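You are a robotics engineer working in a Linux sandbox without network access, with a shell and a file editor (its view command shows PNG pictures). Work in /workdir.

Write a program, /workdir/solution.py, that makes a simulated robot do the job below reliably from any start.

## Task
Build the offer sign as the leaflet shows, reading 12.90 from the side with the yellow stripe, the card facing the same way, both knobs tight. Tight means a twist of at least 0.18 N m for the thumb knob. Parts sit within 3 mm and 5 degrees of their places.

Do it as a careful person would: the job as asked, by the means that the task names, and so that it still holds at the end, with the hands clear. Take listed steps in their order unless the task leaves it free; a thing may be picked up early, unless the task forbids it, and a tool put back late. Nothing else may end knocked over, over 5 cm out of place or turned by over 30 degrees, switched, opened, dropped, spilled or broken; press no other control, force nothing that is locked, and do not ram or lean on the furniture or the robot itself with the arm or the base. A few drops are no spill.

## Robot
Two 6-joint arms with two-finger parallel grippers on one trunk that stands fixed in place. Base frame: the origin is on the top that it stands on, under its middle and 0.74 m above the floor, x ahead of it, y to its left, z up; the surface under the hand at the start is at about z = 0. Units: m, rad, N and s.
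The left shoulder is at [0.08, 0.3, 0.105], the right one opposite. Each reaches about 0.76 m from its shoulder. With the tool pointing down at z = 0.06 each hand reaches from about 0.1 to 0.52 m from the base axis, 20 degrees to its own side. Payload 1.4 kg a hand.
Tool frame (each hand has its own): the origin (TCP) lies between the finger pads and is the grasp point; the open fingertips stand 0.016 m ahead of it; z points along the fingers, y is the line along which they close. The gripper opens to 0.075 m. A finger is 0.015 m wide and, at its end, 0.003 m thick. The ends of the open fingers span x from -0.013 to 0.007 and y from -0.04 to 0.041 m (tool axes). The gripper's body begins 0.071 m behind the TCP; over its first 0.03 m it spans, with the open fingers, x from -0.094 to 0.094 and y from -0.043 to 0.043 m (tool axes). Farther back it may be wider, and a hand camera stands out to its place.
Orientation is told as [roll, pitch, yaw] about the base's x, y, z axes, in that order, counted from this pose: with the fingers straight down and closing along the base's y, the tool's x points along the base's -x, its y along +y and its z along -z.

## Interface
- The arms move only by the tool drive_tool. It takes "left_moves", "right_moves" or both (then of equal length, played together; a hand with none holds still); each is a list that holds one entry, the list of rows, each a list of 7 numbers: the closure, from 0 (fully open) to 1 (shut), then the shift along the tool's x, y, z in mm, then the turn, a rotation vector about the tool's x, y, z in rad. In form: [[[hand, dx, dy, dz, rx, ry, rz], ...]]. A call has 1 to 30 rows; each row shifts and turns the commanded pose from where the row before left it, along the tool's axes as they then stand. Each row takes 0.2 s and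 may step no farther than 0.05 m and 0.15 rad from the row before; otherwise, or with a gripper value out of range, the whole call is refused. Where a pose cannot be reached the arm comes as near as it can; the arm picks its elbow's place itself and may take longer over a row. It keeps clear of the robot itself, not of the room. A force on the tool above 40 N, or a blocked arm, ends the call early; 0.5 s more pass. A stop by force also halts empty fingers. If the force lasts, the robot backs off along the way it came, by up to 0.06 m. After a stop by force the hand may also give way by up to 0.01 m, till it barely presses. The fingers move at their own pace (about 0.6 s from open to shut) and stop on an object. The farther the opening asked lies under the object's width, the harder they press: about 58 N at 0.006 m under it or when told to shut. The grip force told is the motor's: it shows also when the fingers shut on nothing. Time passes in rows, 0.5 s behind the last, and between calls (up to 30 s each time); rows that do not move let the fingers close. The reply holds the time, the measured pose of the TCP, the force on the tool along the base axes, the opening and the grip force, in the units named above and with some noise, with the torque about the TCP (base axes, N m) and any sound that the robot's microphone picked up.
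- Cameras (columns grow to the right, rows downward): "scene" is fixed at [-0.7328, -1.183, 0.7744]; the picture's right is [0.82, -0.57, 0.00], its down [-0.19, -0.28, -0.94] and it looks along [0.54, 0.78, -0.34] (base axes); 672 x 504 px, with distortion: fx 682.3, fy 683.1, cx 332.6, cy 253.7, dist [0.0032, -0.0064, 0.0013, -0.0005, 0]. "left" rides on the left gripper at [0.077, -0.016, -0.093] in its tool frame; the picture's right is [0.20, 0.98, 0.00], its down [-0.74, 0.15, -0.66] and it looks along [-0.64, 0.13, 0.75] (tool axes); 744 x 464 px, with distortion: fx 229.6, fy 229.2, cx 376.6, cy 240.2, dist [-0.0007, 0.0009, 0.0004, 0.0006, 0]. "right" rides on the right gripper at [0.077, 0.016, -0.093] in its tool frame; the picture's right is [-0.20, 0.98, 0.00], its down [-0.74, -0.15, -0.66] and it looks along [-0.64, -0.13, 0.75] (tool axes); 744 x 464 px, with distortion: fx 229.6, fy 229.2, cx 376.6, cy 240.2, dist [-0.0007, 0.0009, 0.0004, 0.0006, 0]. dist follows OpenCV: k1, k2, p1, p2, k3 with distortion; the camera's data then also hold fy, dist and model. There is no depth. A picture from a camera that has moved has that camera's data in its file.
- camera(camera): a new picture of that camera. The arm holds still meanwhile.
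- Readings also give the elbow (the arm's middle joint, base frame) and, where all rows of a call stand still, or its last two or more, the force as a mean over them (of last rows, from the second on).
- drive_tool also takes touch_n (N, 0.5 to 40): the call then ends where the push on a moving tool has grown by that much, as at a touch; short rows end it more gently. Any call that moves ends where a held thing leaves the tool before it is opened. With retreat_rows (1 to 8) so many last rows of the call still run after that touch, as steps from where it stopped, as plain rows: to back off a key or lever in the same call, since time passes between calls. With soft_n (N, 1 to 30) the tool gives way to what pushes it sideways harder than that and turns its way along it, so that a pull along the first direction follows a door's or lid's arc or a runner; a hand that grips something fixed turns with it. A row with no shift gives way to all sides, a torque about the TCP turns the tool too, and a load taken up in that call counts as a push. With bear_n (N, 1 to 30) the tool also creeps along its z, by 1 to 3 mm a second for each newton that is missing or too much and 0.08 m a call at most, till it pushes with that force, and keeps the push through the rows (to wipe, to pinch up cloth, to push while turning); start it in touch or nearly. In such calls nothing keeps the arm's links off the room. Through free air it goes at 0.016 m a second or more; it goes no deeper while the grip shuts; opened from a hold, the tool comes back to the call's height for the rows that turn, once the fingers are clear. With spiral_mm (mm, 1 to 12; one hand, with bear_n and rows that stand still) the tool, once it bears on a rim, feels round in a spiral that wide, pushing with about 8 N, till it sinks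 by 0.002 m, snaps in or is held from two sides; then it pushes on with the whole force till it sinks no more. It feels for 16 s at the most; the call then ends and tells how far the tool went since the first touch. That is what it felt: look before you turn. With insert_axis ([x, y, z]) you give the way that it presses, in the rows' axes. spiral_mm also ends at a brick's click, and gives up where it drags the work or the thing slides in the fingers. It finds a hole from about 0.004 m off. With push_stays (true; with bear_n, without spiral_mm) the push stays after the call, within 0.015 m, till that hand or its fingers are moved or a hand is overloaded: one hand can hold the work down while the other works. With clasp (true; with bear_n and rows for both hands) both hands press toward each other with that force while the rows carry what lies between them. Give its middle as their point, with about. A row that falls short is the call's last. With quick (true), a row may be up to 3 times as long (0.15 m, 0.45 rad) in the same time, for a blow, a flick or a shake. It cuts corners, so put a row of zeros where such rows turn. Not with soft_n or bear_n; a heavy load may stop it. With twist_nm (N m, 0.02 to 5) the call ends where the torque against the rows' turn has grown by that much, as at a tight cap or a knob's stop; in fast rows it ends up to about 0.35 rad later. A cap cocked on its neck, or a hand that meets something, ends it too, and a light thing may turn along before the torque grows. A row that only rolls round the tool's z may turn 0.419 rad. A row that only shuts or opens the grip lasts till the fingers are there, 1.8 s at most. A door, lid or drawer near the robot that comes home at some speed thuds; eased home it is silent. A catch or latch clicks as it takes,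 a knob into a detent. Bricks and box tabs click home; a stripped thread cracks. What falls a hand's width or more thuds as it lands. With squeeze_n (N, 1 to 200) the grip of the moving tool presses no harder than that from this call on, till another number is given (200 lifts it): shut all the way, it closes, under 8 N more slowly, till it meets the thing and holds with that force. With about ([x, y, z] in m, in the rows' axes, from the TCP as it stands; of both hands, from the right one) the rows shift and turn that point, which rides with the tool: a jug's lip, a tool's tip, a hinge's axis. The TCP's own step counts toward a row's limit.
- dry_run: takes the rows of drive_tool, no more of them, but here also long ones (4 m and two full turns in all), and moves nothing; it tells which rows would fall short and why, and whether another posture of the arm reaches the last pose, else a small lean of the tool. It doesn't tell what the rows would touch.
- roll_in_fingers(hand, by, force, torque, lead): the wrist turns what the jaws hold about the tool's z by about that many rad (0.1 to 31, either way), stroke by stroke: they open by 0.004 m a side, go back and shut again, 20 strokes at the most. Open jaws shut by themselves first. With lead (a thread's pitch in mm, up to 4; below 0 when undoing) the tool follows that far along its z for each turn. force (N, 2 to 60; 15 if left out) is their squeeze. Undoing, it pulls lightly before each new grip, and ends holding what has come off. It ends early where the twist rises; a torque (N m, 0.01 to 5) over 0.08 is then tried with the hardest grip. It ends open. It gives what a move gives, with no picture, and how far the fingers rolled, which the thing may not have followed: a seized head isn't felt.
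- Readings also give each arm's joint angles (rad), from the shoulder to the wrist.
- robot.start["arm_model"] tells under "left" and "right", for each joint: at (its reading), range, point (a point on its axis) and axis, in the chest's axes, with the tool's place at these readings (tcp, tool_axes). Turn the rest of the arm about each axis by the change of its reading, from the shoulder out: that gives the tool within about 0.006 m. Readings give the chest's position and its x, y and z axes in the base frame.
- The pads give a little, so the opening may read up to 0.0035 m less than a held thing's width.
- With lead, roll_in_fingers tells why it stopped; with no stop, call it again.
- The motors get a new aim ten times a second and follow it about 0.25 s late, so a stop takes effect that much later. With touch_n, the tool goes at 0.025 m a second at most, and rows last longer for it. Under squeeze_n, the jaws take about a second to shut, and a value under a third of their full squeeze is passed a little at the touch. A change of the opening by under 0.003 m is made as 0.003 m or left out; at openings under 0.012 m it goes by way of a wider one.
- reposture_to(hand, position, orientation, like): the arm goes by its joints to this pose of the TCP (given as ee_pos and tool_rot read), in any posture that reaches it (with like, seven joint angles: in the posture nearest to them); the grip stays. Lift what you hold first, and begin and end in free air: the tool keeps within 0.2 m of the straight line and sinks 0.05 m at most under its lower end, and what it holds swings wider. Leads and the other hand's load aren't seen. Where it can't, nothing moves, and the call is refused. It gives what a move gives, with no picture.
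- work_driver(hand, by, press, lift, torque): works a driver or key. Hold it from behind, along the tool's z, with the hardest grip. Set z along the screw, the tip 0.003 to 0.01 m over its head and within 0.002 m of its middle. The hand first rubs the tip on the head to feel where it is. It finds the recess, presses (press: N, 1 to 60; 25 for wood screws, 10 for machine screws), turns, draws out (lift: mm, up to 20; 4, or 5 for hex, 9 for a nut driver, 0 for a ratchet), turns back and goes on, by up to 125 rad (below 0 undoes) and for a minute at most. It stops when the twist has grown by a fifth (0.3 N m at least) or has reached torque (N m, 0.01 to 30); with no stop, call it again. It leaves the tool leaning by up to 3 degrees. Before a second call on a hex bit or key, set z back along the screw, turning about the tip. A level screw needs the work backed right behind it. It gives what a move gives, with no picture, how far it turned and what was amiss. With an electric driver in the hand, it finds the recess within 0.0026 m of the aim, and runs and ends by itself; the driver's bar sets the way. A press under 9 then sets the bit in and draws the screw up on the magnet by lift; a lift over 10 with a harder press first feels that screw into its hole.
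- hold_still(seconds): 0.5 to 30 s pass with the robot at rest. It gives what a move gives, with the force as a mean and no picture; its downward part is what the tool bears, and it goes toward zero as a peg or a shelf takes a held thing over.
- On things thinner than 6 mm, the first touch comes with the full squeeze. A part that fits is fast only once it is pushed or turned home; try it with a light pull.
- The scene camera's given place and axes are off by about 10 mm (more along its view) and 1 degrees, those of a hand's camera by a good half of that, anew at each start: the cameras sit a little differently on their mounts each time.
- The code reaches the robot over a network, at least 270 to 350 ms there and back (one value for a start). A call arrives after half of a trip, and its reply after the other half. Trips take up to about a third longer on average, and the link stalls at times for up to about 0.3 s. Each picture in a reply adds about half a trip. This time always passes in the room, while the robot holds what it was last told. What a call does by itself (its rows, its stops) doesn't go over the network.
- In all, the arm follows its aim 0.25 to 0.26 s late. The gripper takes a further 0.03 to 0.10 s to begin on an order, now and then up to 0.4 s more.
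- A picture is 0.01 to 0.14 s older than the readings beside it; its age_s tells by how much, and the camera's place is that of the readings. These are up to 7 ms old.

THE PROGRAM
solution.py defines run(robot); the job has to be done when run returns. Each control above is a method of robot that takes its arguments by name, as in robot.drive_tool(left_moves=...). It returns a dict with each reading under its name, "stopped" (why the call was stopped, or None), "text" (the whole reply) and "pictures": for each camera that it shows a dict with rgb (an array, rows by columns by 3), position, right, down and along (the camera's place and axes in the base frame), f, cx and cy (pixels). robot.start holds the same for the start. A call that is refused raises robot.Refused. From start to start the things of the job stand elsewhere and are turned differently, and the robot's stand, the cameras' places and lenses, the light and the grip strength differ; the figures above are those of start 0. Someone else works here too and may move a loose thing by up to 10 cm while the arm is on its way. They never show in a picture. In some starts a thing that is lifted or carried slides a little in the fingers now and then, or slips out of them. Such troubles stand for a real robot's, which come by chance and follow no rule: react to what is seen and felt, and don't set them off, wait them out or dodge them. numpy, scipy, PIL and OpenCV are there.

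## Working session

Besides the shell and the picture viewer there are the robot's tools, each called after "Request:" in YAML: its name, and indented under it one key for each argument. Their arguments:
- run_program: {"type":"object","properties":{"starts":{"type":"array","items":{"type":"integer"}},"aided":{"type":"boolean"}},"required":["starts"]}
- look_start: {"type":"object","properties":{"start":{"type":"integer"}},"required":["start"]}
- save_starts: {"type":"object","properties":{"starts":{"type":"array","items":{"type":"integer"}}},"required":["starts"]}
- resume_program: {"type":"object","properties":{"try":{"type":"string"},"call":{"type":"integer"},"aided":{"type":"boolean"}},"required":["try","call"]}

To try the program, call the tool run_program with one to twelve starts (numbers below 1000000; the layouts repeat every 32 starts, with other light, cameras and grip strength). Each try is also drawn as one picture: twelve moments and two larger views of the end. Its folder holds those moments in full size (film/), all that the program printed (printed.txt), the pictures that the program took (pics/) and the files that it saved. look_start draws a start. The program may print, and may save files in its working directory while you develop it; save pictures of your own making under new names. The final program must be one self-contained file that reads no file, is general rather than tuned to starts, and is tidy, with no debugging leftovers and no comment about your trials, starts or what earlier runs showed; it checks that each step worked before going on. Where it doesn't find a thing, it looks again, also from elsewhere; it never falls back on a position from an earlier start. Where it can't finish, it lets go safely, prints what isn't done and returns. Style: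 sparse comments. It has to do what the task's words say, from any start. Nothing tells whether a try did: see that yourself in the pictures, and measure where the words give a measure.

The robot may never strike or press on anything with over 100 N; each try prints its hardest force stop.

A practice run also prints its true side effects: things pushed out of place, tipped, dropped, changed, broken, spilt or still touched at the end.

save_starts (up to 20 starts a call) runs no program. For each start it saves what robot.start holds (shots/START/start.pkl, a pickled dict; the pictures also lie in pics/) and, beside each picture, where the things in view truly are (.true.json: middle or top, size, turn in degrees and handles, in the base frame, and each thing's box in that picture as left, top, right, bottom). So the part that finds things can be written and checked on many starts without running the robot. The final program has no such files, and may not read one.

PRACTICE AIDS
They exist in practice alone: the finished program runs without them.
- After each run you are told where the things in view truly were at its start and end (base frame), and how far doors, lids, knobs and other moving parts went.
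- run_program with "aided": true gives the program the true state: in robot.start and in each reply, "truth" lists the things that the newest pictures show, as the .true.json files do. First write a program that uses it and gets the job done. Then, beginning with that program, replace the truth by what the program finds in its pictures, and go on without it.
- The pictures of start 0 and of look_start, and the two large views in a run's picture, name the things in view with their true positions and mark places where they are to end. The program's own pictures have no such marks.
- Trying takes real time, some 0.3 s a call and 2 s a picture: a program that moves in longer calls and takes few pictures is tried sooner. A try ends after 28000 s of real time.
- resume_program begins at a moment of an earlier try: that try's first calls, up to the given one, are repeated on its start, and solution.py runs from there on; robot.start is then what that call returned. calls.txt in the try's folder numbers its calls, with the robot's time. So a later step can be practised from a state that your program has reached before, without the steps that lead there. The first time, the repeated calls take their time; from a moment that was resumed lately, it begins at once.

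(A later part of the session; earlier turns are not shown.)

```bash
cd /workdir; cat > dev/body.py <<'E'
from lay import *
import re
out=pickle.load(open('/workdir/runs/026_start0/probe.pkl','rb'))
from collections import Counter
print(Counter(re.sub(r'[\d.]+','#',t)[:200] for p,t in out).most_common(12))
for p,t in [x for x in out if 'body' in x[1]][:6]: print(np.round(p[-1],2),t)
j=job_for(layouts()['1'],Builder)
# real postures
Q=[]
for f in glob.glob('/workdir/runs/02[0-5]*/pics/*.json'):
    n=f[:-5].split('_')[-1]
    if n not in('left','right'): continue
    arm=j.arms[n=='right'];s=json.load(open(f))
    q=joint_angles(shifted(camera_told(s)@j.drive.tool_from_camera[arm],-arm.home))
    Q.append(mirrored(arm,q))
Q=np.array(Q);Q=Q[np.isfinite(Q).all(1)];np.save('/workdir/data/realq.npy',Q)
T=shifted(chain(Q)[2],j.arms[0].home)
b=apply(T,HAND_BULK[:,:3]);d=norm(b-ARM_FEET[0,:3])-HAND_BULK[:,3]-.1
o=np.argsort(d.min(1))[:40]
for k in o: print(r1(d[k]),r1(pos(T[k])),np.round(Q[k],2))
E
export OMP_NUM_THREADS=1; python dev/body.py; grep -n "FIXTURES" -A3 src/g_sight.py | head -20
```

```text
[('every row is in reach', 622), ("left hand would fall short: row # (row #: the arm would meet the robot's body; short by # m and # rad; no clear posture reaches the last pose from here; it does with the tool turned by [-#, #, -#] rad", 16), ("left hand would fall short: row # (row #: the arm would meet the robot's body; short by # m and # rad; no clear posture reaches the last pose from here; it does with the tool turned by [-#, -#, -#] ra", 8), ("left hand would fall short: row # (row #: the arm would meet the robot's body; short by # m and # rad; no clear posture reaches the last pose from here; it does with the tool turned by [#, #, -#] rad ", 7), ("left hand would fall short: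 row #, # (row #: the arm would meet the robot's body; short by # m and # rad; no clear posture reaches the last pose from here)", 7), ("left hand would fall short: row # (row #: the arm would meet the robot's body; short by # m and # rad; no clear posture reaches the last pose from here)", 7), ("left hand would fall short: row # (row #: the arm would meet the robot's body; short by # m and # rad; no clear posture reaches the last pose from here; it does with the tool turned by [-#, #, #] rad ", 6), ("left hand would fall short: row # (row #: the arm would meet the robot's body; short by # m and # rad; no clear posture reaches the last pose from here; it does with the tool turned by [-#, -#, #] rad", 5), ("left hand would fall short: row # (row #: the arm would meet the robot's body; short by # m and # rad; no clear posture reaches the last pose from here; it does with the tool turned by [#, #, #] rad a", 4), ("left hand would fall short: row #, # (row #: the arm would meet the robot's body; short by # m and # rad; no clear posture reaches the last pose from here; it does with the tool turned by [-#, #, -#] ", 3), ("left hand would fall short: row #, #, # (row #: the arm would meet the robot's body; short by # m and # rad; no clear posture reaches the last pose from here)", 3), ("left hand would fall short: row #, # (row #: the arm would meet the robot's body; short by # m and # rad; no clear posture reaches the last pose from here; it does with the tool turned by [-#, #, #] r", 2)]
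[ 2.07 -0.05  2.6   1.1  -0.85  1.53] left hand would fall short: row 11, 12 (row 11: the arm would meet the robot's body; short by 0.022 m and 0.332 rad; no clear posture reaches the last pose from here; it does with the tool turned by [-0.157, 0.035, -0.209] rad about the base axes)
[-0.13  0.13  2.38  1.44  0.16 -1.63] left hand would fall short: row 12 (row 12: the arm would meet the robot's body; short by 0.006 m and 0.052 rad; no clear posture reaches the last pose from here; it does with the tool turned by [0.07, 0.244, 0.017] rad about the base axes)
[ 1.47 -0.62  2.6   1.18 -0.64 -1.76] left hand would fall short: row 12 (row 12: the arm would meet the robot's body; short by 0.014 m and 0.087 rad; no clear posture reaches the last pose from here; it does with the tool turned by [-0.209, 0.07, -0.157] rad about the base axes)
[ 0.5  -0.73  2.56  1.21 -0.5   0.93] left hand would fall short: row 12 (row 12: the arm would meet the robot's body; short by 0.004 m and 0.035 rad; no clear posture reaches the last pose from here; it does with the tool turned by [-0.14, 0.192, -0.122] rad about the base axes)
[0.83 0.09 2.35 1.33 0.34 0.63] left hand would fall short: row 11, 12 (row 11: the arm would meet the robot's body; short by 0.015 m and 0.07 rad; no clear posture reaches the last pose from here; it does with the tool turned by [-0.122, 0.227, 0.052] rad about the base axes)
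[ 0.48  0.12  2.57  1.47  0.95 -0.2 ] left hand would fall short: row 12 (row 12: the arm would meet the robot's body; short by 0.019 m and 0.105 rad; no clear posture reaches the last pose from here; it does with the tool turned by [-0.105, -0.017, 0.244] rad about the base axes)
[-33.1, 96.5] [135.2, 193.6, 55.9] [-1.23 -0.62  2.52  1.22 -0.05 -1.62]
[-31.8, 46.8] [127.0, 374.5, 35.3] [ 1.04 -0.27  2.47  1.12 -0.04  0.31]
[-27.6, -5.8] [67.9, 160.6, 50.8] [-1.83 -0.78  2.62  0.99  0.45  0.85]
[-27.6, 66.4] [152.1, 322.8, 18.6] [ 0.67  0.22  2.37  1.17 -0.18  0.24]
[-27.5, 4.6] [62.9, 162.7, 56.3] [-1.87 -0.77  2.59  1.04  0.47  0.96]
[-25.9, 6.7] [62.6, 163.1, 59.9] [-1.88 -0.77  2.58  1.06  0.47  0.96]
[-23.0, 1.0] [66.9, 161.7, 61.9] [-1.84 -0.79  2.58  1.04  0.45  0.85]
[-22.0, 70.1] [87.1, 159.2, 44.7] [-1.09 -0.42  2.48  1.21 -0.5  -1.8 ]
[-21.8, 85.7] [153.6, 325.4, 46.5] [ 0.7   0.12  2.32  1.29 -0.18  0.25]
[-21.4, 70.8] [86.0, 158.4, 44.5] [-1.1  -0.41  2.47  1.21 -0.5  -1.8 ]
[-20.0, 64.8] [84.7, 157.1, 46.6] [-1.1  -0.44  2.48  1.19 -0.5  -1.72]
[-19.6, 70.0] [128.7, 374.5, 64.0] [ 1.04 -0.31  2.38  1.25 -0.04  0.32]
[-19.4, 61.3] [85.1, 157.6, 48.6] [-1.1  -0.46  2.48  1.19 -0.51 -1.67]
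[35.1, -19.0] [57.8, 76.5, 66.4] [-1.67 -0.82  2.72  0.42  0.17  0.16]
[18.0, -18.0] [57.6, 86.0, 29.5] [-1.81 -0.69  2.78  0.38  0.4   0.43]
[-17.6, 111.8] [89.4, 404.0, 81.0] [ 1.7   0.07  2.21  1.44 -0.18  0.31]
[-17.4, 111.9] [89.1, 404.3, 81.3] [ 1.71  0.07  2.21  1.44 -0.18  0.31]
[-16.7, 65.8] [87.8, 159.2, 54.9] [-1.08 -0.46  2.46  1.22 -0.5  -1.68]
[-16.5, 49.2] [108.8, 451.6, 25.8] [ 1.   -0.67  2.68  0.82  0.47  1.04]
[-16.4, 113.7] [89.5, 404.3, 83.5] [ 1.71  0.06  2.2   1.45 -0.18  0.31]
[-16.3, 70.5] [87.0, 158.4, 55.5] [-1.09 -0.45  2.45  1.24 -0.5  -1.74]
[-16.0, 77.8] [88.5, 159.4, 56.4] [-1.08 -0.42  2.43  1.27 -0.49 -1.82]
[-15.0, 89.5] [157.0, 331.4, 45.2] [ 0.68  0.18  2.28  1.31 -0.16  0.23]
[-14.8, 78.0] [90.3, 158.8, 58.3] [-1.07 -0.43  2.43  1.27 -0.5  -1.82]
[-14.7, 82.0] [178.6, 387.7, 42.3] [ 0.28 -0.53  2.55  1.08  0.05 -1.47]
[30.0, -13.1] [68.2, 69.5, 48.6] [-1.78 -0.81  2.85  0.24  0.44  0.34]
[28.1, -10.7] [59.7, 86.5, 84.0] [-1.88 -0.93  2.72  0.51  0.5   0.41]
[-9.9, 132.0] [125.6, 433.8, 67.5] [ 1.79  0.03  2.31  1.29 -0.42  0.69]
[-8.6, 23.1] [64.7, 164.4, 89.5] [-1.83 -0.8   2.47  1.15  0.43  0.85]
[-8.4, 125.5] [135.6, 194.6, 99.0] [-1.22 -0.63  2.35  1.39 -0.05 -1.63]
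[-7.8, 27.6] [65.2, 163.7, 90.6] [-1.86 -0.78  2.46  1.17  0.47  0.94]
[27.6, -6.4] [57.4, 85.6, 58.0] [-1.81 -0.73  2.68  0.51  0.4   0.43]
[19.2, -5.0] [50.1, 104.7, 79.1] [-1.9  -0.83  2.62  0.7   0.45  0.5 ]
[43.5, -4.7] [90.2, 63.5, 20.7] [-1.17 -0.49  2.76  0.23 -0.54 -0.55]
[-3.9, 134.8] [113.5, 444.2, 68.9] [ 1.86  0.09  2.26  1.31 -0.42  0.64]
[46.2, -3.3] [59.7, 78.0, 92.2] [-1.66 -0.83  2.62  0.54  0.15  0.14]
[46.2, -3.3] [59.7, 78.0, 92.2] [-1.66 -0.83  2.62  0.54  0.15  0.14]
[41.8, -3.2] [71.0, 69.1, 79.4] [-1.77 -0.85  2.74  0.37  0.43  0.33]
[-2.9, 100.4] [178.8, 386.8, 70.8] [ 0.27 -0.56  2.45  1.21  0.05 -1.47]
[-2.7, 62.6] [111.6, 452.9, 59.1] [ 0.98 -0.71  2.57  0.95  0.48  1.05]
7:        return FIXTURES + [box for thing in self.known() if thing not in skip for box in thing.boxes()]
8-
9-    def open_view(self, picture, skip=()):
10-        """1 where neither the robot nor a known thing is in the picture."""
--
149:            return in_sight(picture, apply(T, 0.01 * np.eye(3)), FIXTURES).mean() / norm(pos(picture.pose()) - pos(T))
150-        return sorted(pictures, key=merit, reverse=True)[:count]
151-
152-    def sharpen(self, shape, T, pictures):
```

```bash
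cd /workdir; grep -n "FIXTURES =" -A3 src/*.py; cat > dev/body2.py <<'E'
from lay import *
import re
out=pickle.load(open('/workdir/runs/026_start0/probe.pkl','rb'))
j=job_for(layouts()['1'],Builder);arm=j.arms[0]
good=[];bad=[];short=[]
for p,t in out:
    if 'body' in t:
        rows=[int(x) for x in re.search(r'short: row ([\d, ]+)\(',t).group(1).split(',')]
        bad.append(p[rows[0]]);good+=list(p[max(rows[0]-2,0):rows[0]]);short.append(float(re.search(r'short by ([\d.]+)',t).group(1)))
    elif 'every' in t: good+=list(p[-2:])
    else: print(t[:200])
R=np.load('/workdir/data/realq.npy');T=shifted(chain(R)[2],arm.home);R=R[(norm(pos(T)[:,:2]-arm.home[:2])<0.2)&(T[:,2,3]<0.12)]
good,bad=np.array(good),np.array(bad);print(len(good),len(bad),len(R))
arm.cal[:]=0
np.savez('/workdir/data/body.npz',good=good,bad=bad,real=R,short=short)
def table(q):
    c,r=arm.balls(q,0.075)
    fx=[gaps_to_boxes(c*1,r+0.03,[b])+0.03 for b in SHOULDERS[:1]+FIXTURES]
    return np.array(fx)
nf=2*len(FINGER);groups={'fingers':np.arange(nf),'palm':nf+np.arange(42),'motor':nf+42+np.arange(4),'cam':nf+np.arange(46,len(PALM)),'wrist':nf+len(PALM)+np.arange(9,13),'fore':nf+len(PALM)+np.arange(4,9)}
for name,q in(('bad',bad),('real',R),('good',good)):
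    c,r=arm.balls(q,0.075)
    def d(box): 
        T,h=box;o=abs((c-pos(T))@axes(T))-h;return norm(np.maximum(o,0))+np.minimum(o.max(-1),0)-r
    D=[d(b) for b in SHOULDERS[:1]+FIXTURES]
    print(name)
    for k,x in enumerate(D):
        print('  box',k,{g:np.percentile(x[:,i].min(1)*1000,[0,10,50,100] if name=='bad' else [0,1,5]).round().tolist() for g,i in groups.items()})
E
export OMP_NUM_THREADS=1; python dev/body2.py
```

```text
src/f_track.py:8:FIXTURES = [block((-0.052, 0.052), (-0.052, 0.052), (0, 0.1)), block((-0.25, 0.03), (-0.03, 0.03), (0.1, 0.8))]
src/f_track.py-9-for y in (0.3, -0.3):
src/f_track.py-10-    FIXTURES += [block((0.02, 0.1), (y - 0.04, y + 0.04), (0, 0.15)),
src/f_track.py-11-                 block((0.02, 0.097), (y - 0.102, y + 0.102), (0, 0.002))]
1400 78 105
bad
  box 0 {'fingers': [-6.0, 0.0, 20.0, 149.0], 'palm': [4.0, 13.0, 29.0, 129.0], 'motor': [9.0, 19.0, 50.0, 129.0], 'cam': [6.0, 11.0, 45.0, 136.0], 'wrist': [21.0, 55.0, 95.0, 197.0], 'fore': [39.0, 71.0, 108.0, 175.0]}
  box 1 {'fingers': [-1.0, 46.0, 272.0, 394.0], 'palm': [17.0, 67.0, 280.0, 394.0], 'motor': [37.0, 91.0, 301.0, 425.0], 'cam': [50.0, 120.0, 276.0, 438.0], 'wrist': [-25.0, 93.0, 312.0, 487.0], 'fore': [113.0, 186.0, 283.0, 431.0]}
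  box 2 {'fingers': [32.0, 72.0, 302.0, 425.0], 'palm': [44.0, 84.0, 308.0, 416.0], 'motor': [26.0, 107.0, 302.0, 447.0], 'cam': [61.0, 126.0, 291.0, 461.0], 'wrist': [-32.0, 76.0, 305.0, 503.0], 'fore': [12.0, 122.0, 216.0, 394.0]}
  box 3 {'fingers': [5.0, 12.0, 30.0, 159.0], 'palm': [17.0, 24.0, 41.0, 140.0], 'motor': [25.0, 33.0, 61.0, 141.0], 'cam': [17.0, 24.0, 58.0, 148.0], 'wrist': [35.0, 68.0, 109.0, 208.0], 'fore': [51.0, 81.0, 122.0, 190.0]}
  box 4 {'fingers': [10.0, 30.0, 52.0, 116.0], 'palm': [37.0, 62.0, 107.0, 150.0], 'motor': [70.0, 89.0, 124.0, 180.0], 'cam': [11.0, 58.0, 147.0, 211.0], 'wrist': [109.0, 139.0, 182.0, 244.0], 'fore': [197.0, 212.0, 249.0, 295.0]}
  box 5 {'fingers': [291.0, 346.0, 564.0, 693.0], 'palm': [305.0, 348.0, 564.0, 706.0], 'motor': [263.0, 378.0, 565.0, 738.0], 'cam': [348.0, 394.0, 564.0, 739.0], 'wrist': [217.0, 328.0, 571.0, 799.0], 'fore': [262.0, 406.0, 521.0, 696.0]}
  box 6 {'fingers': [231.0, 290.0, 510.0, 640.0], 'palm': [268.0, 318.0, 520.0, 655.0], 'motor': [255.0, 347.0, 539.0, 684.0], 'cam': [313.0, 376.0, 532.0, 686.0], 'wrist': [179.0, 324.0, 562.0, 750.0], 'fore': [288.0, 417.0, 530.0, 696.0]}
real
  box 0 {'fingers': [-1.0, -1.0, 6.0], 'palm': [16.0, 20.0, 27.0], 'motor': [32.0, 33.0, 42.0], 'cam': [7.0, 14.0, 18.0], 'wrist': [53.0, 60.0, 82.0], 'fore': [69.0, 77.0, 94.0]}
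  box 1 {'fingers': [11.0, 25.0, 45.0], 'palm': [30.0, 59.0, 73.0], 'motor': [47.0, 69.0, 98.0], 'cam': [56.0, 86.0, 125.0], 'wrist': [93.0, 118.0, 121.0], 'fore': [194.0, 213.0, 217.0]}
  box 2 {'fingers': [24.0, 27.0, 44.0], 'palm': [19.0, 21.0, 56.0], 'motor': [55.0, 56.0, 87.0], 'cam': [8.0, 11.0, 123.0], 'wrist': [34.0, 36.0, 54.0], 'fore': [102.0, 105.0, 143.0]}
  box 3 {'fingers': [11.0, 11.0, 17.0], 'palm': [27.0, 35.0, 37.0], 'motor': [43.0, 48.0, 56.0], 'cam': [17.0, 28.0, 32.0], 'wrist': [65.0, 74.0, 94.0], 'fore': [79.0, 87.0, 104.0]}
  box 4 {'fingers': [16.0, 18.0, 30.0], 'palm': [76.0, 81.0, 95.0], 'motor': [100.0, 107.0, 118.0], 'cam': [71.0, 80.0, 89.0], 'wrist': [159.0, 174.0, 179.0], 'fore': [226.0, 227.0, 244.0]}
  box 5 {'fingers': [291.0, 292.0, 329.0], 'palm': [303.0, 303.0, 340.0], 'motor': [332.0, 334.0, 372.0], 'cam': [289.0, 295.0, 389.0], 'wrist': [267.0, 277.0, 322.0], 'fore': [409.0, 415.0, 433.0]}
  box 6 {'fingers': [255.0, 268.0, 284.0], 'palm': [278.0, 292.0, 313.0], 'motor': [306.0, 321.0, 348.0], 'cam': [280.0, 300.0, 363.0], 'wrist': [285.0, 306.0, 325.0], 'fore': [430.0, 440.0, 452.0]}
good
  box 0 {'fingers': [-9.0, 5.0, 16.0], 'palm': [4.0, 15.0, 26.0], 'motor': [5.0, 25.0, 40.0], 'cam': [-1.0, 9.0, 21.0], 'wrist': [16.0, 29.0, 52.0], 'fore': [34.0, 46.0, 65.0]}
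  box 1 {'fingers': [-7.0, 9.0, 32.0], 'palm': [5.0, 32.0, 66.0], 'motor': [21.0, 59.0, 88.0], 'cam': [8.0, 44.0, 95.0], 'wrist': [-6.0, 73.0, 125.0], 'fore': [90.0, 160.0, 191.0]}
  box 2 {'fingers': [-10.0, 19.0, 43.0], 'palm': [4.0, 31.0, 58.0], 'motor': [4.0, 42.0, 77.0], 'cam': [-2.0, 28.0, 80.0], 'wrist': [-39.0, 11.0, 55.0], 'fore': [-1.0, 61.0, 98.0]}
  box 3 {'fingers': [2.0, 18.0, 27.0], 'palm': [16.0, 27.0, 39.0], 'motor': [20.0, 40.0, 54.0], 'cam': [12.0, 22.0, 34.0], 'wrist': [27.0, 41.0, 64.0], 'fore': [45.0, 58.0, 78.0]}
  box 4 {'fingers': [15.0, 36.0, 53.0], 'palm': [47.0, 71.0, 95.0], 'motor': [81.0, 99.0, 121.0], 'cam': [28.0, 55.0, 90.0], 'wrist': [116.0, 144.0, 172.0], 'fore': [173.0, 197.0, 215.0]}
  box 5 {'fingers': [134.0, 201.0, 266.0], 'palm': [138.0, 222.0, 288.0], 'motor': [163.0, 242.0, 310.0], 'cam': [148.0, 256.0, 326.0], 'wrist': [87.0, 197.0, 283.0], 'fore': [195.0, 301.0, 377.0]}
  box 6 {'fingers': [116.0, 184.0, 236.0], 'palm': [142.0, 223.0, 269.0], 'motor': [169.0, 250.0, 292.0], 'cam': [187.0, 257.0, 318.0], 'wrist': [106.0, 227.0, 300.0], 'fore': [231.0, 340.0, 404.0]}
```

```bash
cd /workdir; cat > dev/body3.py <<'E'
from lay import *
from scipy.optimize import minimize
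D=np.load('/workdir/data/body.npz');home=np.array([.06,.3,.105])
Q=np.vstack([D['good'],D['real'],D['bad']]);y=np.r_[np.ones(len(D['good'])+len(D['real'])),-np.ones(len(D['bad']))]
T=shifted(chain(Q)[2],home)
near=norm(pos(T)[:,:2]-home[:2])<norm(pos(T)[:,:2])*1.0
keep=(norm(pos(T)[:,:2]-home[:2])<0.24)&(norm(pos(T)[:,:2])>0.17);print((y[keep]<0).sum(),(y[~keep]<0).sum())
print(np.round(pos(T)[~keep&(y<0)]*1000))
Tk,yk=T[keep],y[keep]
def gap(x,T,K,mode):
    s=x[:4*K].reshape(K,4);b=x[4*K:];c=apply(T,s[:,:3])
    if mode=='capsule':
        d=c-np.array([b[0],.3,0]);d[...,2]-=np.clip(d[...,2],b[1],b[1]+abs(b[2]));g=norm(d)
    elif mode=='box':
        o=abs(c-np.array([b[0],.3,b[1]]))-abs(b[2:5]);g=norm(np.maximum(o,0))+np.minimum(o.max(-1),0)
    return (g-s[:,3]).min(1)
rng=np.random.default_rng(0)
for mode,b0 in(('capsule',[.06,.02,.05]),('box',[.06,.03,.04,.05,.03])):
  for K in(2,3,4):
    best=None
    for it in range(10):
        s=np.c_[rng.uniform([-.08,-.03,-.14],[.08,.03,0],(K,3)),np.full(K,.11 if mode=='capsule' else .06)];s[0,:3]=[-.02,0,-.03];s[1,:3]=[.075,-.02,-.1]
        x0=np.r_[s.ravel(),b0]
        f=lambda x:(np.logaddexp(0,-yk*gap(x,Tk,K,mode)/0.002)*np.where(yk<0,3,1)).sum()+300*((x-x0)**2).sum()
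        r=minimize(lambda z:f(z*.01),x0*100,method='L-BFGS-B',options=dict(maxiter=150))
        if best is None or r.fun<best.fun: best=r
    x=best.x*.01;g=gap(x,Tk,K,mode)
    print(mode,K,round(best.fun),'missed',(g[yk<0]>0).sum(),r1(g[yk<0].max()),'false',(g[yk>0]<0).sum(),r1(g[yk>0].min()),r1(x[:4*K].reshape(K,4)),r1(x[4*K:]),flush=True)
E
export OMP_NUM_THREADS=1; time python dev/body3.py
```

```text
71 7
[[ 75. 131.  63.]
 [ 65. 112.  81.]
 [106. 102.  64.]
 [ 78.  74.  68.]
 [123.  51.  33.]
 [ 16. 167. 112.]
 [ 90.  64.  32.]]
capsule 2 684 missed 21 32.9 false 73 -28.0 [[-29.2, -1.1, -50.8, 172.2], [79.6, -23.0, -112.1, 111.9]] [38.0, 4.3, 34.3]
capsule 3 627 missed 21 34.8 false 68 -30.7 [[-18.7, -5.8, -39.4, 157.4], [82.8, -21.1, -111.5, 105.9], [-45.0, 15.7, -72.6, 153.6]] [41.5, 8.8, 38.7]
capsule 4 594 missed 21 39.9 false 62 -23.1 [[-44.5, 5.2, -72.5, 161.9], [98.3, -25.7, -104.6, 95.6], [-8.9, -26.4, -33.4, 135.5], [11.4, 34.2, -12.2, 110.1]] [45.5, 6.6, 36.6]
box 2 689 missed 21 33.1 false 73 -28.0 [[-29.2, -1.1, -50.8, 172.2], [81.8, -23.9, -110.8, 110.1]] [38.2, 19.2, -0.0, -0.0, 19.2]
box 3 634 missed 21 33.2 false 69 -30.9 [[-19.5, -4.6, -42.1, 159.4], [86.6, -23.9, -109.9, 103.8], [-53.5, 22.6, -69.1, 144.8]] [40.8, 23.7, 0.0, 0.0, 23.7]
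box 4 543 missed 23 34.1 false 61 -22.1 [[-40.6, 3.0, -45.0, 154.8], [87.5, -23.7, -97.1, 97.3], [124.7, 93.9, 15.7, 22.4], [22.1, -53.8, -23.8, 92.7]] [47.0, 28.3, 0.0, -12.9, 11.7]
real	0m56.863s
user	0m56.240s
sys	0m0.064s
```

```bash
cd /workdir; cat > dev/body4.py <<'E'
from lay import *
D=np.load('/workdir/data/body.npz');home=np.array([.06,.3,.105])
Q=np.vstack([D['good'],D['real'],D['bad']]);y=np.r_[np.zeros(len(D['good'])),np.ones(len(D['real'])),2*np.ones(len(D['bad']))].astype(int)
T=shifted(chain(Q)[2],home);col=[(160,160,160),(0,160,0),(0,0,255)]
ims=[]
for p in([0,0,0],[-.044,0,-.08],[-.044,0,-.166]):
    c=apply(T,p)
    for mode in(0,1):
        im=np.full((500,500,3),255,np.uint8)
        for ci,yi in zip(c,y):
            u=(int(100+ci[0]*1000),int(500-(ci[1]-.05)*1000)) if mode==0 else (int(norm(ci[:2]-home[:2])*1500),int(480-ci[2]*1500))
            cv2.circle(im,u,3 if yi==2 else 2,col[yi],-1)
        if mode==0: cv2.circle(im,(160,250),40,(255,0,0))
        cv2.rectangle(im,(0,0),(499,499),(0,0,0));ims.append(im)
sheet(ims[::2]+ims[1::2],3)
E
export OMP_NUM_THREADS=1; python dev/body4.py
```

```text
(no output)
```

View /workdir/view/a.png

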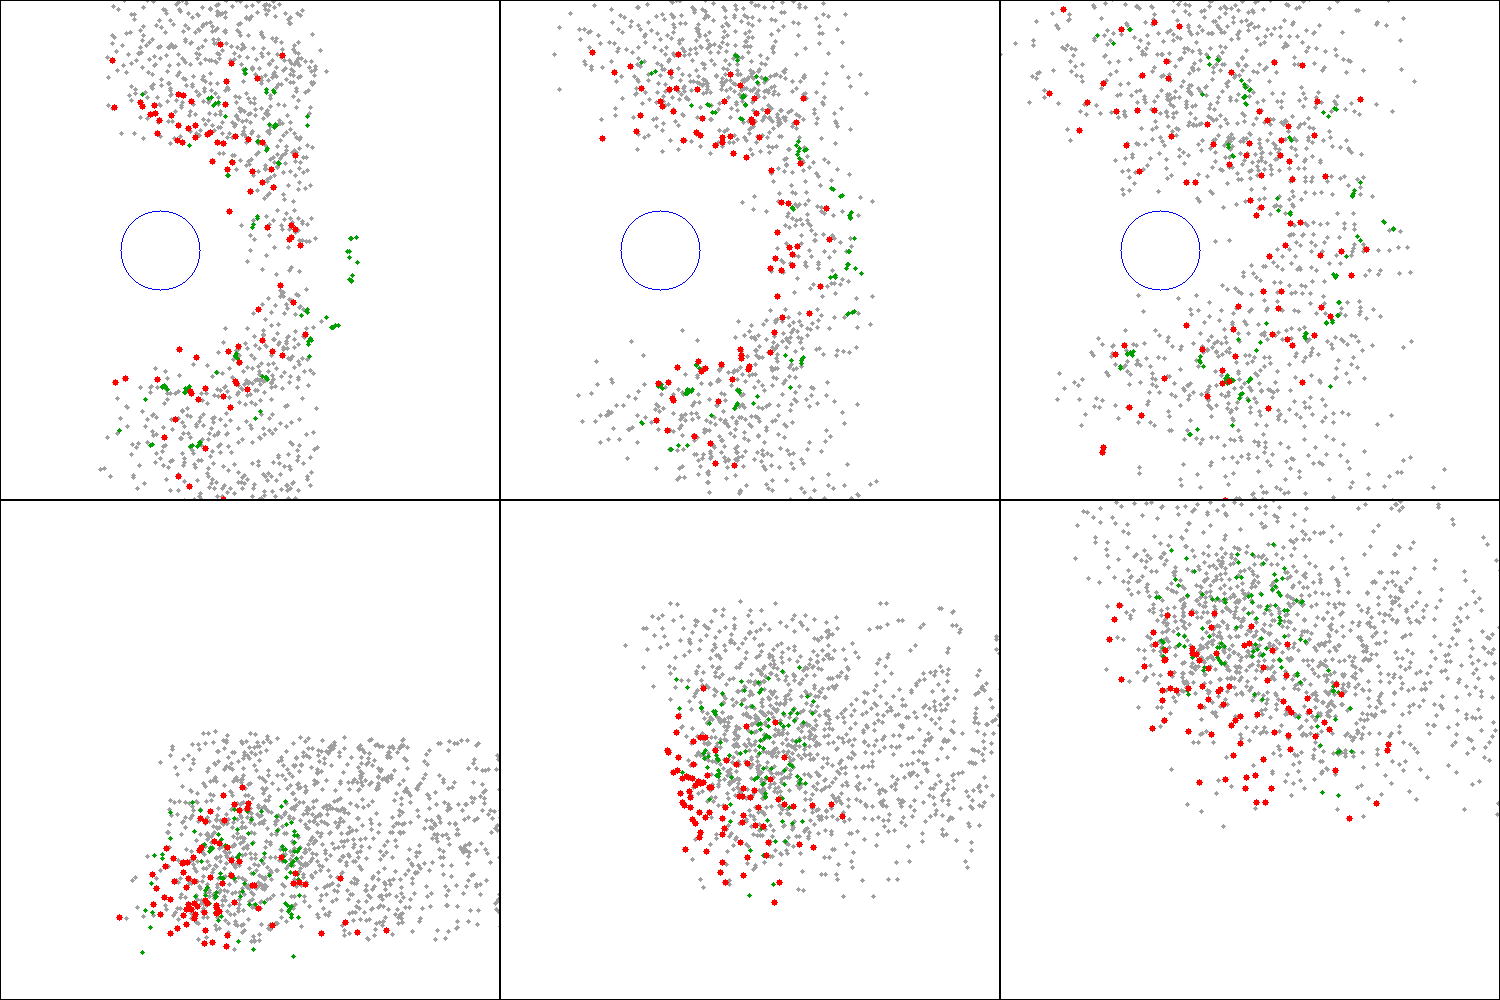

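```bash
cd /workdir; cat tools/ed.py; python - <<'E'
import pickle
out=pickle.load(open('/workdir/runs/026_start0/probe.pkl','rb'))
print(sum('body' in t for p,t in out),sum('no clear posture' in t for p,t in out))
for p,t in out:
    if 'body' in t and 'no clear posture' not in t: print(t)
E
```

```text
def _p(p): return p if '/' in p else __import__('glob').glob('/workdir/src/'+p+'*.py')[0]
def sub(p,a,b,new):
    p=_p(p);s=open(p).read();assert s.count(a)==1,(p,a,s.count(a));i=s.index(a);j=s.index(b,i+1) if b else len(s);open(p,'w').write(s[:i]+new+s[j:])
def rep(p,a,b,n=1):
    p=_p(p);s=open(p).read();assert s.count(a)==n,(p,a,s.count(a));open(p,'w').write(s.replace(a,b))
78 77
left hand would fall short: row 10, 11, 12 (row 10: the arm would meet the robot's body; short by 0.014 m and 0.262 rad; another posture of the arm reaches the last pose)
```

```bash
cd /workdir; cat src/g_sight.py src/e_belief.py
```

```text
# ---------------------------------------------------------------- finding things

class Sight(Belief):
    """Finds things in pictures and feeds what it measures to the filter."""

    def boxes(self, skip=()):
        return FIXTURES + [box for thing in self.known() if thing not in skip for box in thing.boxes()]

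    def open_view(self, picture, skip=()):
        """1 where neither the robot nor a known thing is in the picture."""
        view, back = picture.free.copy(), inv(picture.pose())
        for T, half in self.boxes(skip):
            corners = apply(back @ T, grid([-1, 1], [-1, 1], [-1, 1]) * (half + 0.001))
            if corners[:, 2].min() > 0.02:
                cv2.fillConvexPoly(view, cv2.convexHull(picture.pixels(corners).round().astype(np.int32)), 0)
        for centre, radius in zip(apply(back, picture.balls[:, :3]), picture.balls[:, 3]):
            if centre[2] > 0.06:
                size = radius * picture.focal[0] * norm(centre) / centre[2] ** 2
                cv2.circle(view, picture.pixels(centre).round().astype(int).tolist(), int(size) + 1, 0, -1)
        return view

    def fit(self, picture, thing, cov, tries=2):
        """The best fit of a thing within cov of where it is expected; None if it is hidden."""
        prior, boxes = thing.pose(), self.boxes([thing])
        outline = Outline(picture, thing.shape, prior, boxes)
        if len(outline.points) < 10 or outline.shown < 0.2:
            return None
        fits, moves = [outline.refine(edge_search([outline], prior, cov), prior, cov)], outline.project(prior)[2]
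        if norm(moves @ root(cov)).max() < 5 or thing.shape.colour == METAL:
            return fits[0]
        view, precision = self.open_view(picture, [thing]), np.linalg.inv(cov + 1e-12 * np.eye(6))
        near = np.linalg.inv(precision + moves.T @ moves / len(moves) / 2.5 ** 2)

        def score(poses):
            match, shown = colour_match(picture, thing.shape, poses, view)
            steps = between(prior, poses)
            return match * ramp(shown, 0, 0.4) - 0.004 * (steps @ precision * steps).sum(1)

        for _ in range(tries):
            scatter = RNG.normal(size=(600, 6)) * RNG.uniform(0, 1.3, (600, 1)) @ root(cov).T
            T = climb(score, nudged(prior, scatter), root(cov), (0.4, 0.25, 0.15, 0.1, 0.06))[0]
            outline = Outline(picture, thing.shape, T, boxes)
            if len(outline.points) >= 10 and outline.shown >= 0.2:
                fits.append(outline.refine(edge_search([outline], T, near), prior, cov))
        return max(fits, key=lambda fit: fit.support)

    def track(self, picture, thing, need=0.55):
        """Measure a thing where it is expected. Gives the share of its edges found, None if it is hidden."""
        J = self.seen_from(picture, thing)
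        cov = J @ self.cov @ J.T
        fit = self.fit(picture, thing, cov)
        if fit is None:
            return None
        surprise = fit.pull @ np.linalg.pinv(fit.information + fit.information @ cov @ fit.information, 1e-9) @ fit.pull
        support = fit.support * (surprise < 40)
        if support >= need:
            self.correct(J, fit.information, fit.pull)
        return support

    def take_in(self, picture, things=None, skip=()):
        self.wander(picture.arm, picture.q)
        return {thing: self.track(picture, thing) for thing in things or self.known() if thing not in skip}

    def locate(self, thing, pictures, slack):
        """Measure a thing that may have jumped within slack. Gives the shares of the pictures that show it.

        A jump counts only if it explains all pictures together clearly better.
        """
        def score(shares):
            return np.mean([0.5 if share is None else share for share in shares])

        before = self.snapshot()
        shares = [self.track(picture, thing) for picture in pictures]
        best = score(shares) + 0.15, shares, self.snapshot()
        for order in itertools.permutations(pictures) if min(score([share]) for share in shares) < 0.7 else ():
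            self.restore(before)
            self.loosen(thing, slack)
            for picture in order:
                self.track(picture, thing, need=0.62)
            shares = [fit and fit.support for fit in (self.fit(picture, thing, SNUG) for picture in pictures)]
            if score(shares) > max(best[0], 0.58):
                best = score(shares), shares, self.snapshot()
        self.restore(best[2])
        return [share for share in best[1] if share is not None]

    def learn_lens(self, picture):
        """Find where the camera sits from a picture of the open fingers against a blurred room."""
        arm, fingers = picture.arm, self.add("fingers", open_fingers(picture.arm.side))
        self.put(fingers, np.eye(4), np.zeros(6), arm)
        picture.free = np.ones_like(picture.free)
        guesses = np.outer(np.arange(-0.036, 0.05, 0.005), np.r_[arm.lens()[:3, 2], 0, 0, 0])

        def support(guess, need=np.inf):
            arm.cal[LENS] = guess
            return self.track(picture, fingers, need=need) or 0

        shares = np.convolve([support(guess) for guess in guesses], [0.5, 1, 0.5], "same")
        tries = itertools.product((0.85, 0.75, 0.65), range(4), guesses[np.argsort(-shares)[:3]])
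        found = any(support(guess, need) >= need for need, _, guess in tries)
        self.things.remove(fingers)
        if not found:
            raise Failure(f"the {arm.name} camera does not show its fingers")

    def from_above(self, shape, pictures, views, height, centre, radius, cell):
        """The shape's colour on a level plane, as all pictures show it together."""
        steps = np.arange(-radius, radius, cell)
        points = np.stack(np.broadcast_arrays(centre[0] + steps[:, None], centre[1] + steps, height), -1)
        total, weights = np.zeros((2, len(steps), len(steps)), np.float32)
        for picture, view in zip(pictures, views):
            seen = apply(inv(picture.pose()), points)
            u = picture.pixels(seen)
            weight = picture.lookup(view, u) / norm(seen) ** 3
            total += weight * picture.tint(shape.colour, u)
            weights += weight
        return points, total / (weights + 0.5), (weights > 0).astype(np.float32)

    def polish(self, shape, poses, pictures, views):
        """The pose near the given ones that the pictures' colours bear out best, and its score."""
        merit = [colour_match(picture, shape, poses, view)[1].mean()
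                 / norm(pos(picture.pose()) - pos(poses).mean(0)) for picture, view in zip(pictures, views)]
        chosen = np.argsort(merit)[::-1][:5]

        def score(poses):
            fits, shown = np.moveaxis([colour_match(pictures[k], shape, poses, views[k]) for k in chosen], 1, 0)
            return (fits * shown).sum(0) / (shown.sum(0) + 0.15)

        step = np.diag([0.005, 0.005, 0, 0, 0, min(0.008 / shape.size.max(), 0.2)])
        return climb(score, poses, step, (1.5, 1, 0.5, 0.3), keep=6)

    def hunt(self, shape, pictures, allowed, centre, radius, turns=UPRIGHT, tries=6):
        """Poses on the table at which the pictures show a shape, with their scores."""
        views, cell, seeds = [self.open_view(picture) for picture in pictures], 0.004, []
        for rest in shape.resting(turns):
            size = abs(axes(rest)) @ shape.size
            points, plan, covered = self.from_above(shape, pictures, views, 0.7 * size[2], centre, radius, cell)
            yaws = np.arange(0, np.pi, 0.09 if size.max() > 0.1 else 0.4)
            responses = np.array([footprint_response(plan, covered, size, yaw, cell) for yaw in yaws])
            best = responses.max(0) * allowed(points)
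            peaks = np.argwhere((best > 0.1) & (best == cv2.dilate(best, np.ones((9, 9), np.uint8))))
            seeds += [(best[i, j], frame(points[i, j] * [1, 1, 0], rot(2, yaws[responses[:, i, j].argmax()])) @ rest)
                      for i, j in peaks]
        spins = rot(2, np.arange(0, 2 * np.pi, np.pi if shape.size.max() > 0.1 else np.pi / 8))
        return [self.polish(shape, frame(pos(seed), spins @ axes(seed)), pictures, views)
                for _, seed in sorted(seeds, key=lambda seed: -seed[0])[:tries]]

    def nearest_views(self, T, pictures, count):
        """The pictures that show a place from nearest."""
        def merit(picture):
            return in_sight(picture, apply(T, 0.01 * np.eye(3)), FIXTURES).mean() / norm(pos(picture.pose()) - pos(T))
        return sorted(pictures, key=merit, reverse=True)[:count]

    def sharpen(self, shape, T, pictures):
        """The pose on the table near T at which the edges fit several pictures at once."""
        for spread in (0.007, 0.0025):
            outlines = [Outline(picture, shape, T, self.boxes()) for picture in self.nearest_views(T, pictures, 6)]
            outlines = [outline for outline in outlines if len(outline.points) >= 10]
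            if outlines:
                T = edge_search(outlines, T, np.diag([spread, spread, 0, 0, 0, min(spread / shape.size.max(), 0.1)]) ** 2)
        return T

    def support(self, thing, T, pictures, spread=FOUND):
        """The share of a thing's edges that the pictures would show if it stood at T."""
        self.put(thing, T, spread)
        shares = [self.track(picture, thing, need=np.inf) for picture in self.nearest_views(T, pictures, 4)]
        thing.T = None
        return np.mean([share for share in shares if share is not None] or 0)

    def settle_on(self, thing, T, pictures, spread=FOUND):
        self.put(thing, T, spread)
        for picture in self.nearest_views(T, pictures, 6):
            self.take_in(picture, [thing])

    def find_base(self, picture):
        """The base by its yellow stripe, in one picture of a camera whose place is only roughly known."""
        count, labels = cv2.connectedComponents(((picture.colours[YELLOW] > 20) * picture.free).astype(np.uint8))
        best = None, 0
        for label in range(1, count):
            spots = picture.on_plane(np.argwhere(labels == label)[:, ::-1], 0.015)[:, :2]
            if len(spots) < 80 or not np.isfinite(spots).all() or spots[:, 0].mean() > 0.47:
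                continue
            middle = spots.mean(0)
            spread, directions = np.linalg.eigh(np.cov(spots.T))
            width, length = np.sqrt(12 * spread)
            if 0.09 < length < 0.15 and 0.01 < width < 0.026:
                yaws = np.arctan2(*directions[::-1, 1]) + np.array([0, np.pi])
                poses = frame(np.r_[middle, 0], rot(2, yaws)) @ frame((0, 0.035, 0.018))
                hit = climb(lambda T: np.prod(colour_match(picture, BASE, T, picture.free), 0), poses,
                            np.diag([0.005, 0.005, 0.008, 0.03, 0.03, 0.04]), (1, 1, 0.6, 0.35, 0.2))
                if hit[1] > best[1] and abs(wrap(yaw_of(hit[0]) + QUARTER)) < 1.4:
                    best = hit
        return best


def footprint_response(plan, covered, size, yaw, cell):
    """How much a rectangle at each place of a plan stands out from the strip around it."""
    half = int(norm(size[:2]) / 2 / cell) + 5
    steps = np.arange(-half, half + 1) * cell
    local = abs(np.stack(np.broadcast_arrays(steps[:, None], steps), -1) @ rot(2, yaw)[:2, :2])
    outside = (local - size[:2] / 2).max(-1)
    means = []
    for region in (outside < 0, (outside > 0.004) & (outside < 0.014)):
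        kernel = (region / region.sum()).astype(np.float32)
        share = cv2.filter2D(covered, -1, kernel)
        means.append(cv2.filter2D(plan, -1, kernel) / np.maximum(share, 0.05))
    return (means[0] - means[1]) * ramp(share, 0.2, 0.6)


class Calibration:
    """Sightings of the base, each fitted by itself, from which both arms are worked out at once."""

    def __init__(self, sight, base):
        self.sight, self.base, self.sightings = sight, base, []
        self.prior, self.moved = sight.cov.copy(), np.zeros(len(sight.cov))

    def add(self, picture):
        J = self.sight.seen_from(picture, self.base)
        fits = [self.sight.fit(picture, self.base, J @ cov @ J.T, 3) for cov in (self.prior, self.sight.cov)]
        fit = max(filter(None, fits), key=lambda fit: fit.support, default=None)
        if fit is None or fit.support < 0.5:
            return False
        camera = twists(axes(picture.pose()), np.zeros(3))
        noise = np.linalg.inv(camera.T @ fit.information @ camera + 10 * np.eye(6))
        self.sightings.append((picture, inv(picture.pose()) @ fit.T, noise))
        return picture in self.solve()

    def solve(self):
        """Least squares, leaving out sightings that the others contradict. Gives the pictures kept."""
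        kept, rounds = list(self.sightings), 0
        drift = np.concatenate([arm.slots[DRIFT] for arm in self.sight.arms])
        while rounds < 3:
            H = np.array([self.sight.seen_from(picture, self.base) for picture, _, _ in kept])
            cameras = [twists(axes(picture.pose()), np.zeros(3)) for picture, _, _ in kept]
            noises = [camera @ noise @ camera.T + J * self.prior[drift, drift] @ J.T
                      for camera, (_, _, noise), J in zip(cameras, kept, H[..., drift])]
            H[..., drift] = 0
            H = np.vstack(H)
            misses = np.concatenate([between(self.base.T, picture.pose() @ T) for picture, T, _ in kept])
            precision = np.linalg.inv(H @ self.prior @ H.T + block_diag(*noises))
            pulls = precision @ (misses + H @ self.moved)
            self.sight.shift(self.prior @ H.T @ pulls - self.moved)
            self.moved, rounds = self.prior @ H.T @ pulls, rounds + 1
            oddness = [pulls[k] @ np.linalg.solve(precision[np.ix_(k, k)], pulls[k])
                       for k in np.arange(len(H)).reshape(-1, 6)]
            if rounds > 1 and max(oddness) > 35 and len(kept) > 1:
                del kept[np.argmax(oddness)]
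                rounds = 1
        self.sight.cov = self.prior - self.prior @ H.T @ precision @ H @ self.prior
        return [picture for picture, _, _ in kept]
# ---------------------------------------------------------------- what is where

ON_TABLE = np.array([6, 6, 0.2, 2, 2, 80]) * 1e-3
FOUND = np.array([2, 2, 0.2, 2, 2, 50]) * 1e-3
SNUG = np.diag([0.3, 0.3, 0.3, 3, 3, 3]) ** 2 * 1e-6
STANDING = np.array([1.5, 1.5, 0.3, 10, 10, 20]) * 1e-3


class Thing:
    """A part with its pose: in the tool's frame while an arm holds it, else in the room's."""

    def __init__(self, name, shape, slots):
        self.name, self.shape, self.slots = name, shape, slots
        self.T, self.arm = None, None

    def pose(self):
        return self.arm.tool() @ self.T if self.arm else self.T

    def scatter(self, spread, pivot=None):
        """The covariance of a shift, and of a turn about pivot, by so much."""
        moves = twists(np.eye(3), np.zeros(3) if pivot is None else pivot - pos(self.T)) * spread
        return moves @ moves.T

    def boxes(self, T=None):
        T = self.pose() if T is None else T
        return [(T @ frame(box[:3]), box[3:]) for box in self.shape.boxes]


class Belief:
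    """One Kalman filter over both arms' calibration and the poses of all things."""

    def __init__(self):
        self.arms = [Arm("left", 0), Arm("right", CAL_MEAN.size)]
        self.things = []
        self.cov = np.diag(np.tile(CAL_SPREAD.ravel(), 2) ** 2)

    def known(self):
        return [thing for thing in self.things if thing.T is not None]

    def add(self, name, shape):
        thing = Thing(name, shape, len(self.cov) + np.arange(6))
        self.things.append(thing)
        self.cov = np.pad(self.cov, (0, 6))
        return thing

    def snapshot(self):
        return self.cov.copy(), [arm.cal.copy() for arm in self.arms], [thing.T for thing in self.things]

    def restore(self, snapshot):
        self.cov, cals, poses = copy.deepcopy(snapshot)
        for arm, cal in zip(self.arms, cals):
            arm.cal = cal
        for thing, T in zip(self.things, poses):
            thing.T = T

    def put(self, thing, T, spread=ON_TABLE, arm=None, pivot=None):
        thing.T, thing.arm = T, arm
        self.cov[thing.slots] = self.cov[:, thing.slots] = 0
        self.loosen(thing, thing.scatter(spread, pivot))

    def loosen(self, thing, cov):
        self.cov[np.ix_(thing.slots, thing.slots)] += cov

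    def pin(self, thing):
        """Take a thing's pose as exact, so that all else is counted from it."""
        self.correct(np.eye(len(self.cov))[thing.slots], 1e10 * np.eye(6), np.zeros(6))

    def wander(self, arm, q):
        """What the calibration does not explain fades as the arm moves on."""
        keep = 0.97 * np.exp(-abs(q - arm.seen_at).sum() / 0.6)
        slots = arm.slots[DRIFT]
        arm.cal[DRIFT] *= keep
        self.cov[slots] *= keep
        self.cov[:, slots] *= keep
        self.cov[slots, slots] += (1 - keep ** 2) * CAL_SPREAD[DRIFT] ** 2
        arm.seen_at = q.copy()

    def tool_twists(self, arm, q, way):
        J = np.zeros((6, len(self.cov)))
        J[:, arm.slots[:MOUNT]] = arm.jacobian(q, way)[:, None] * arm.terms(q, way)
        J[:, arm.slots[MOUNT]] = twists(np.eye(3), pos(arm.mount()))
        return J

    def seen_from(self, picture, thing):
        """How the filter's state moves a thing against a picture's camera."""
        J = -self.tool_twists(picture.arm, picture.q, picture.way)
        J[:, picture.arm.slots[LENS]] = -twists(axes(picture.tool()), pos(picture.pose()))
        place = pos(thing.pose())
        if thing.arm:
            J += self.tool_twists(thing.arm, thing.arm.q, thing.arm.way)
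        J[:, thing.slots] = twists(axes(thing.arm.tool()) if thing.arm else np.eye(3), place)
        return twists(np.eye(3), -place) @ J

    def shift(self, change):
        for arm in self.arms:
            arm.cal += change[arm.slots]
        for thing in self.known():
            thing.T = nudged(thing.T, change[thing.slots])

    def correct(self, J, information, pull):
        """Take in a measurement of J @ state, given as information and information @ value."""
        cross = self.cov @ J.T
        gain = cross @ np.linalg.inv(np.eye(6) + information @ J @ cross)
        self.cov -= gain @ information @ cross.T
        self.cov = (self.cov + self.cov.T) / 2
        self.shift(gain @ pull)
```

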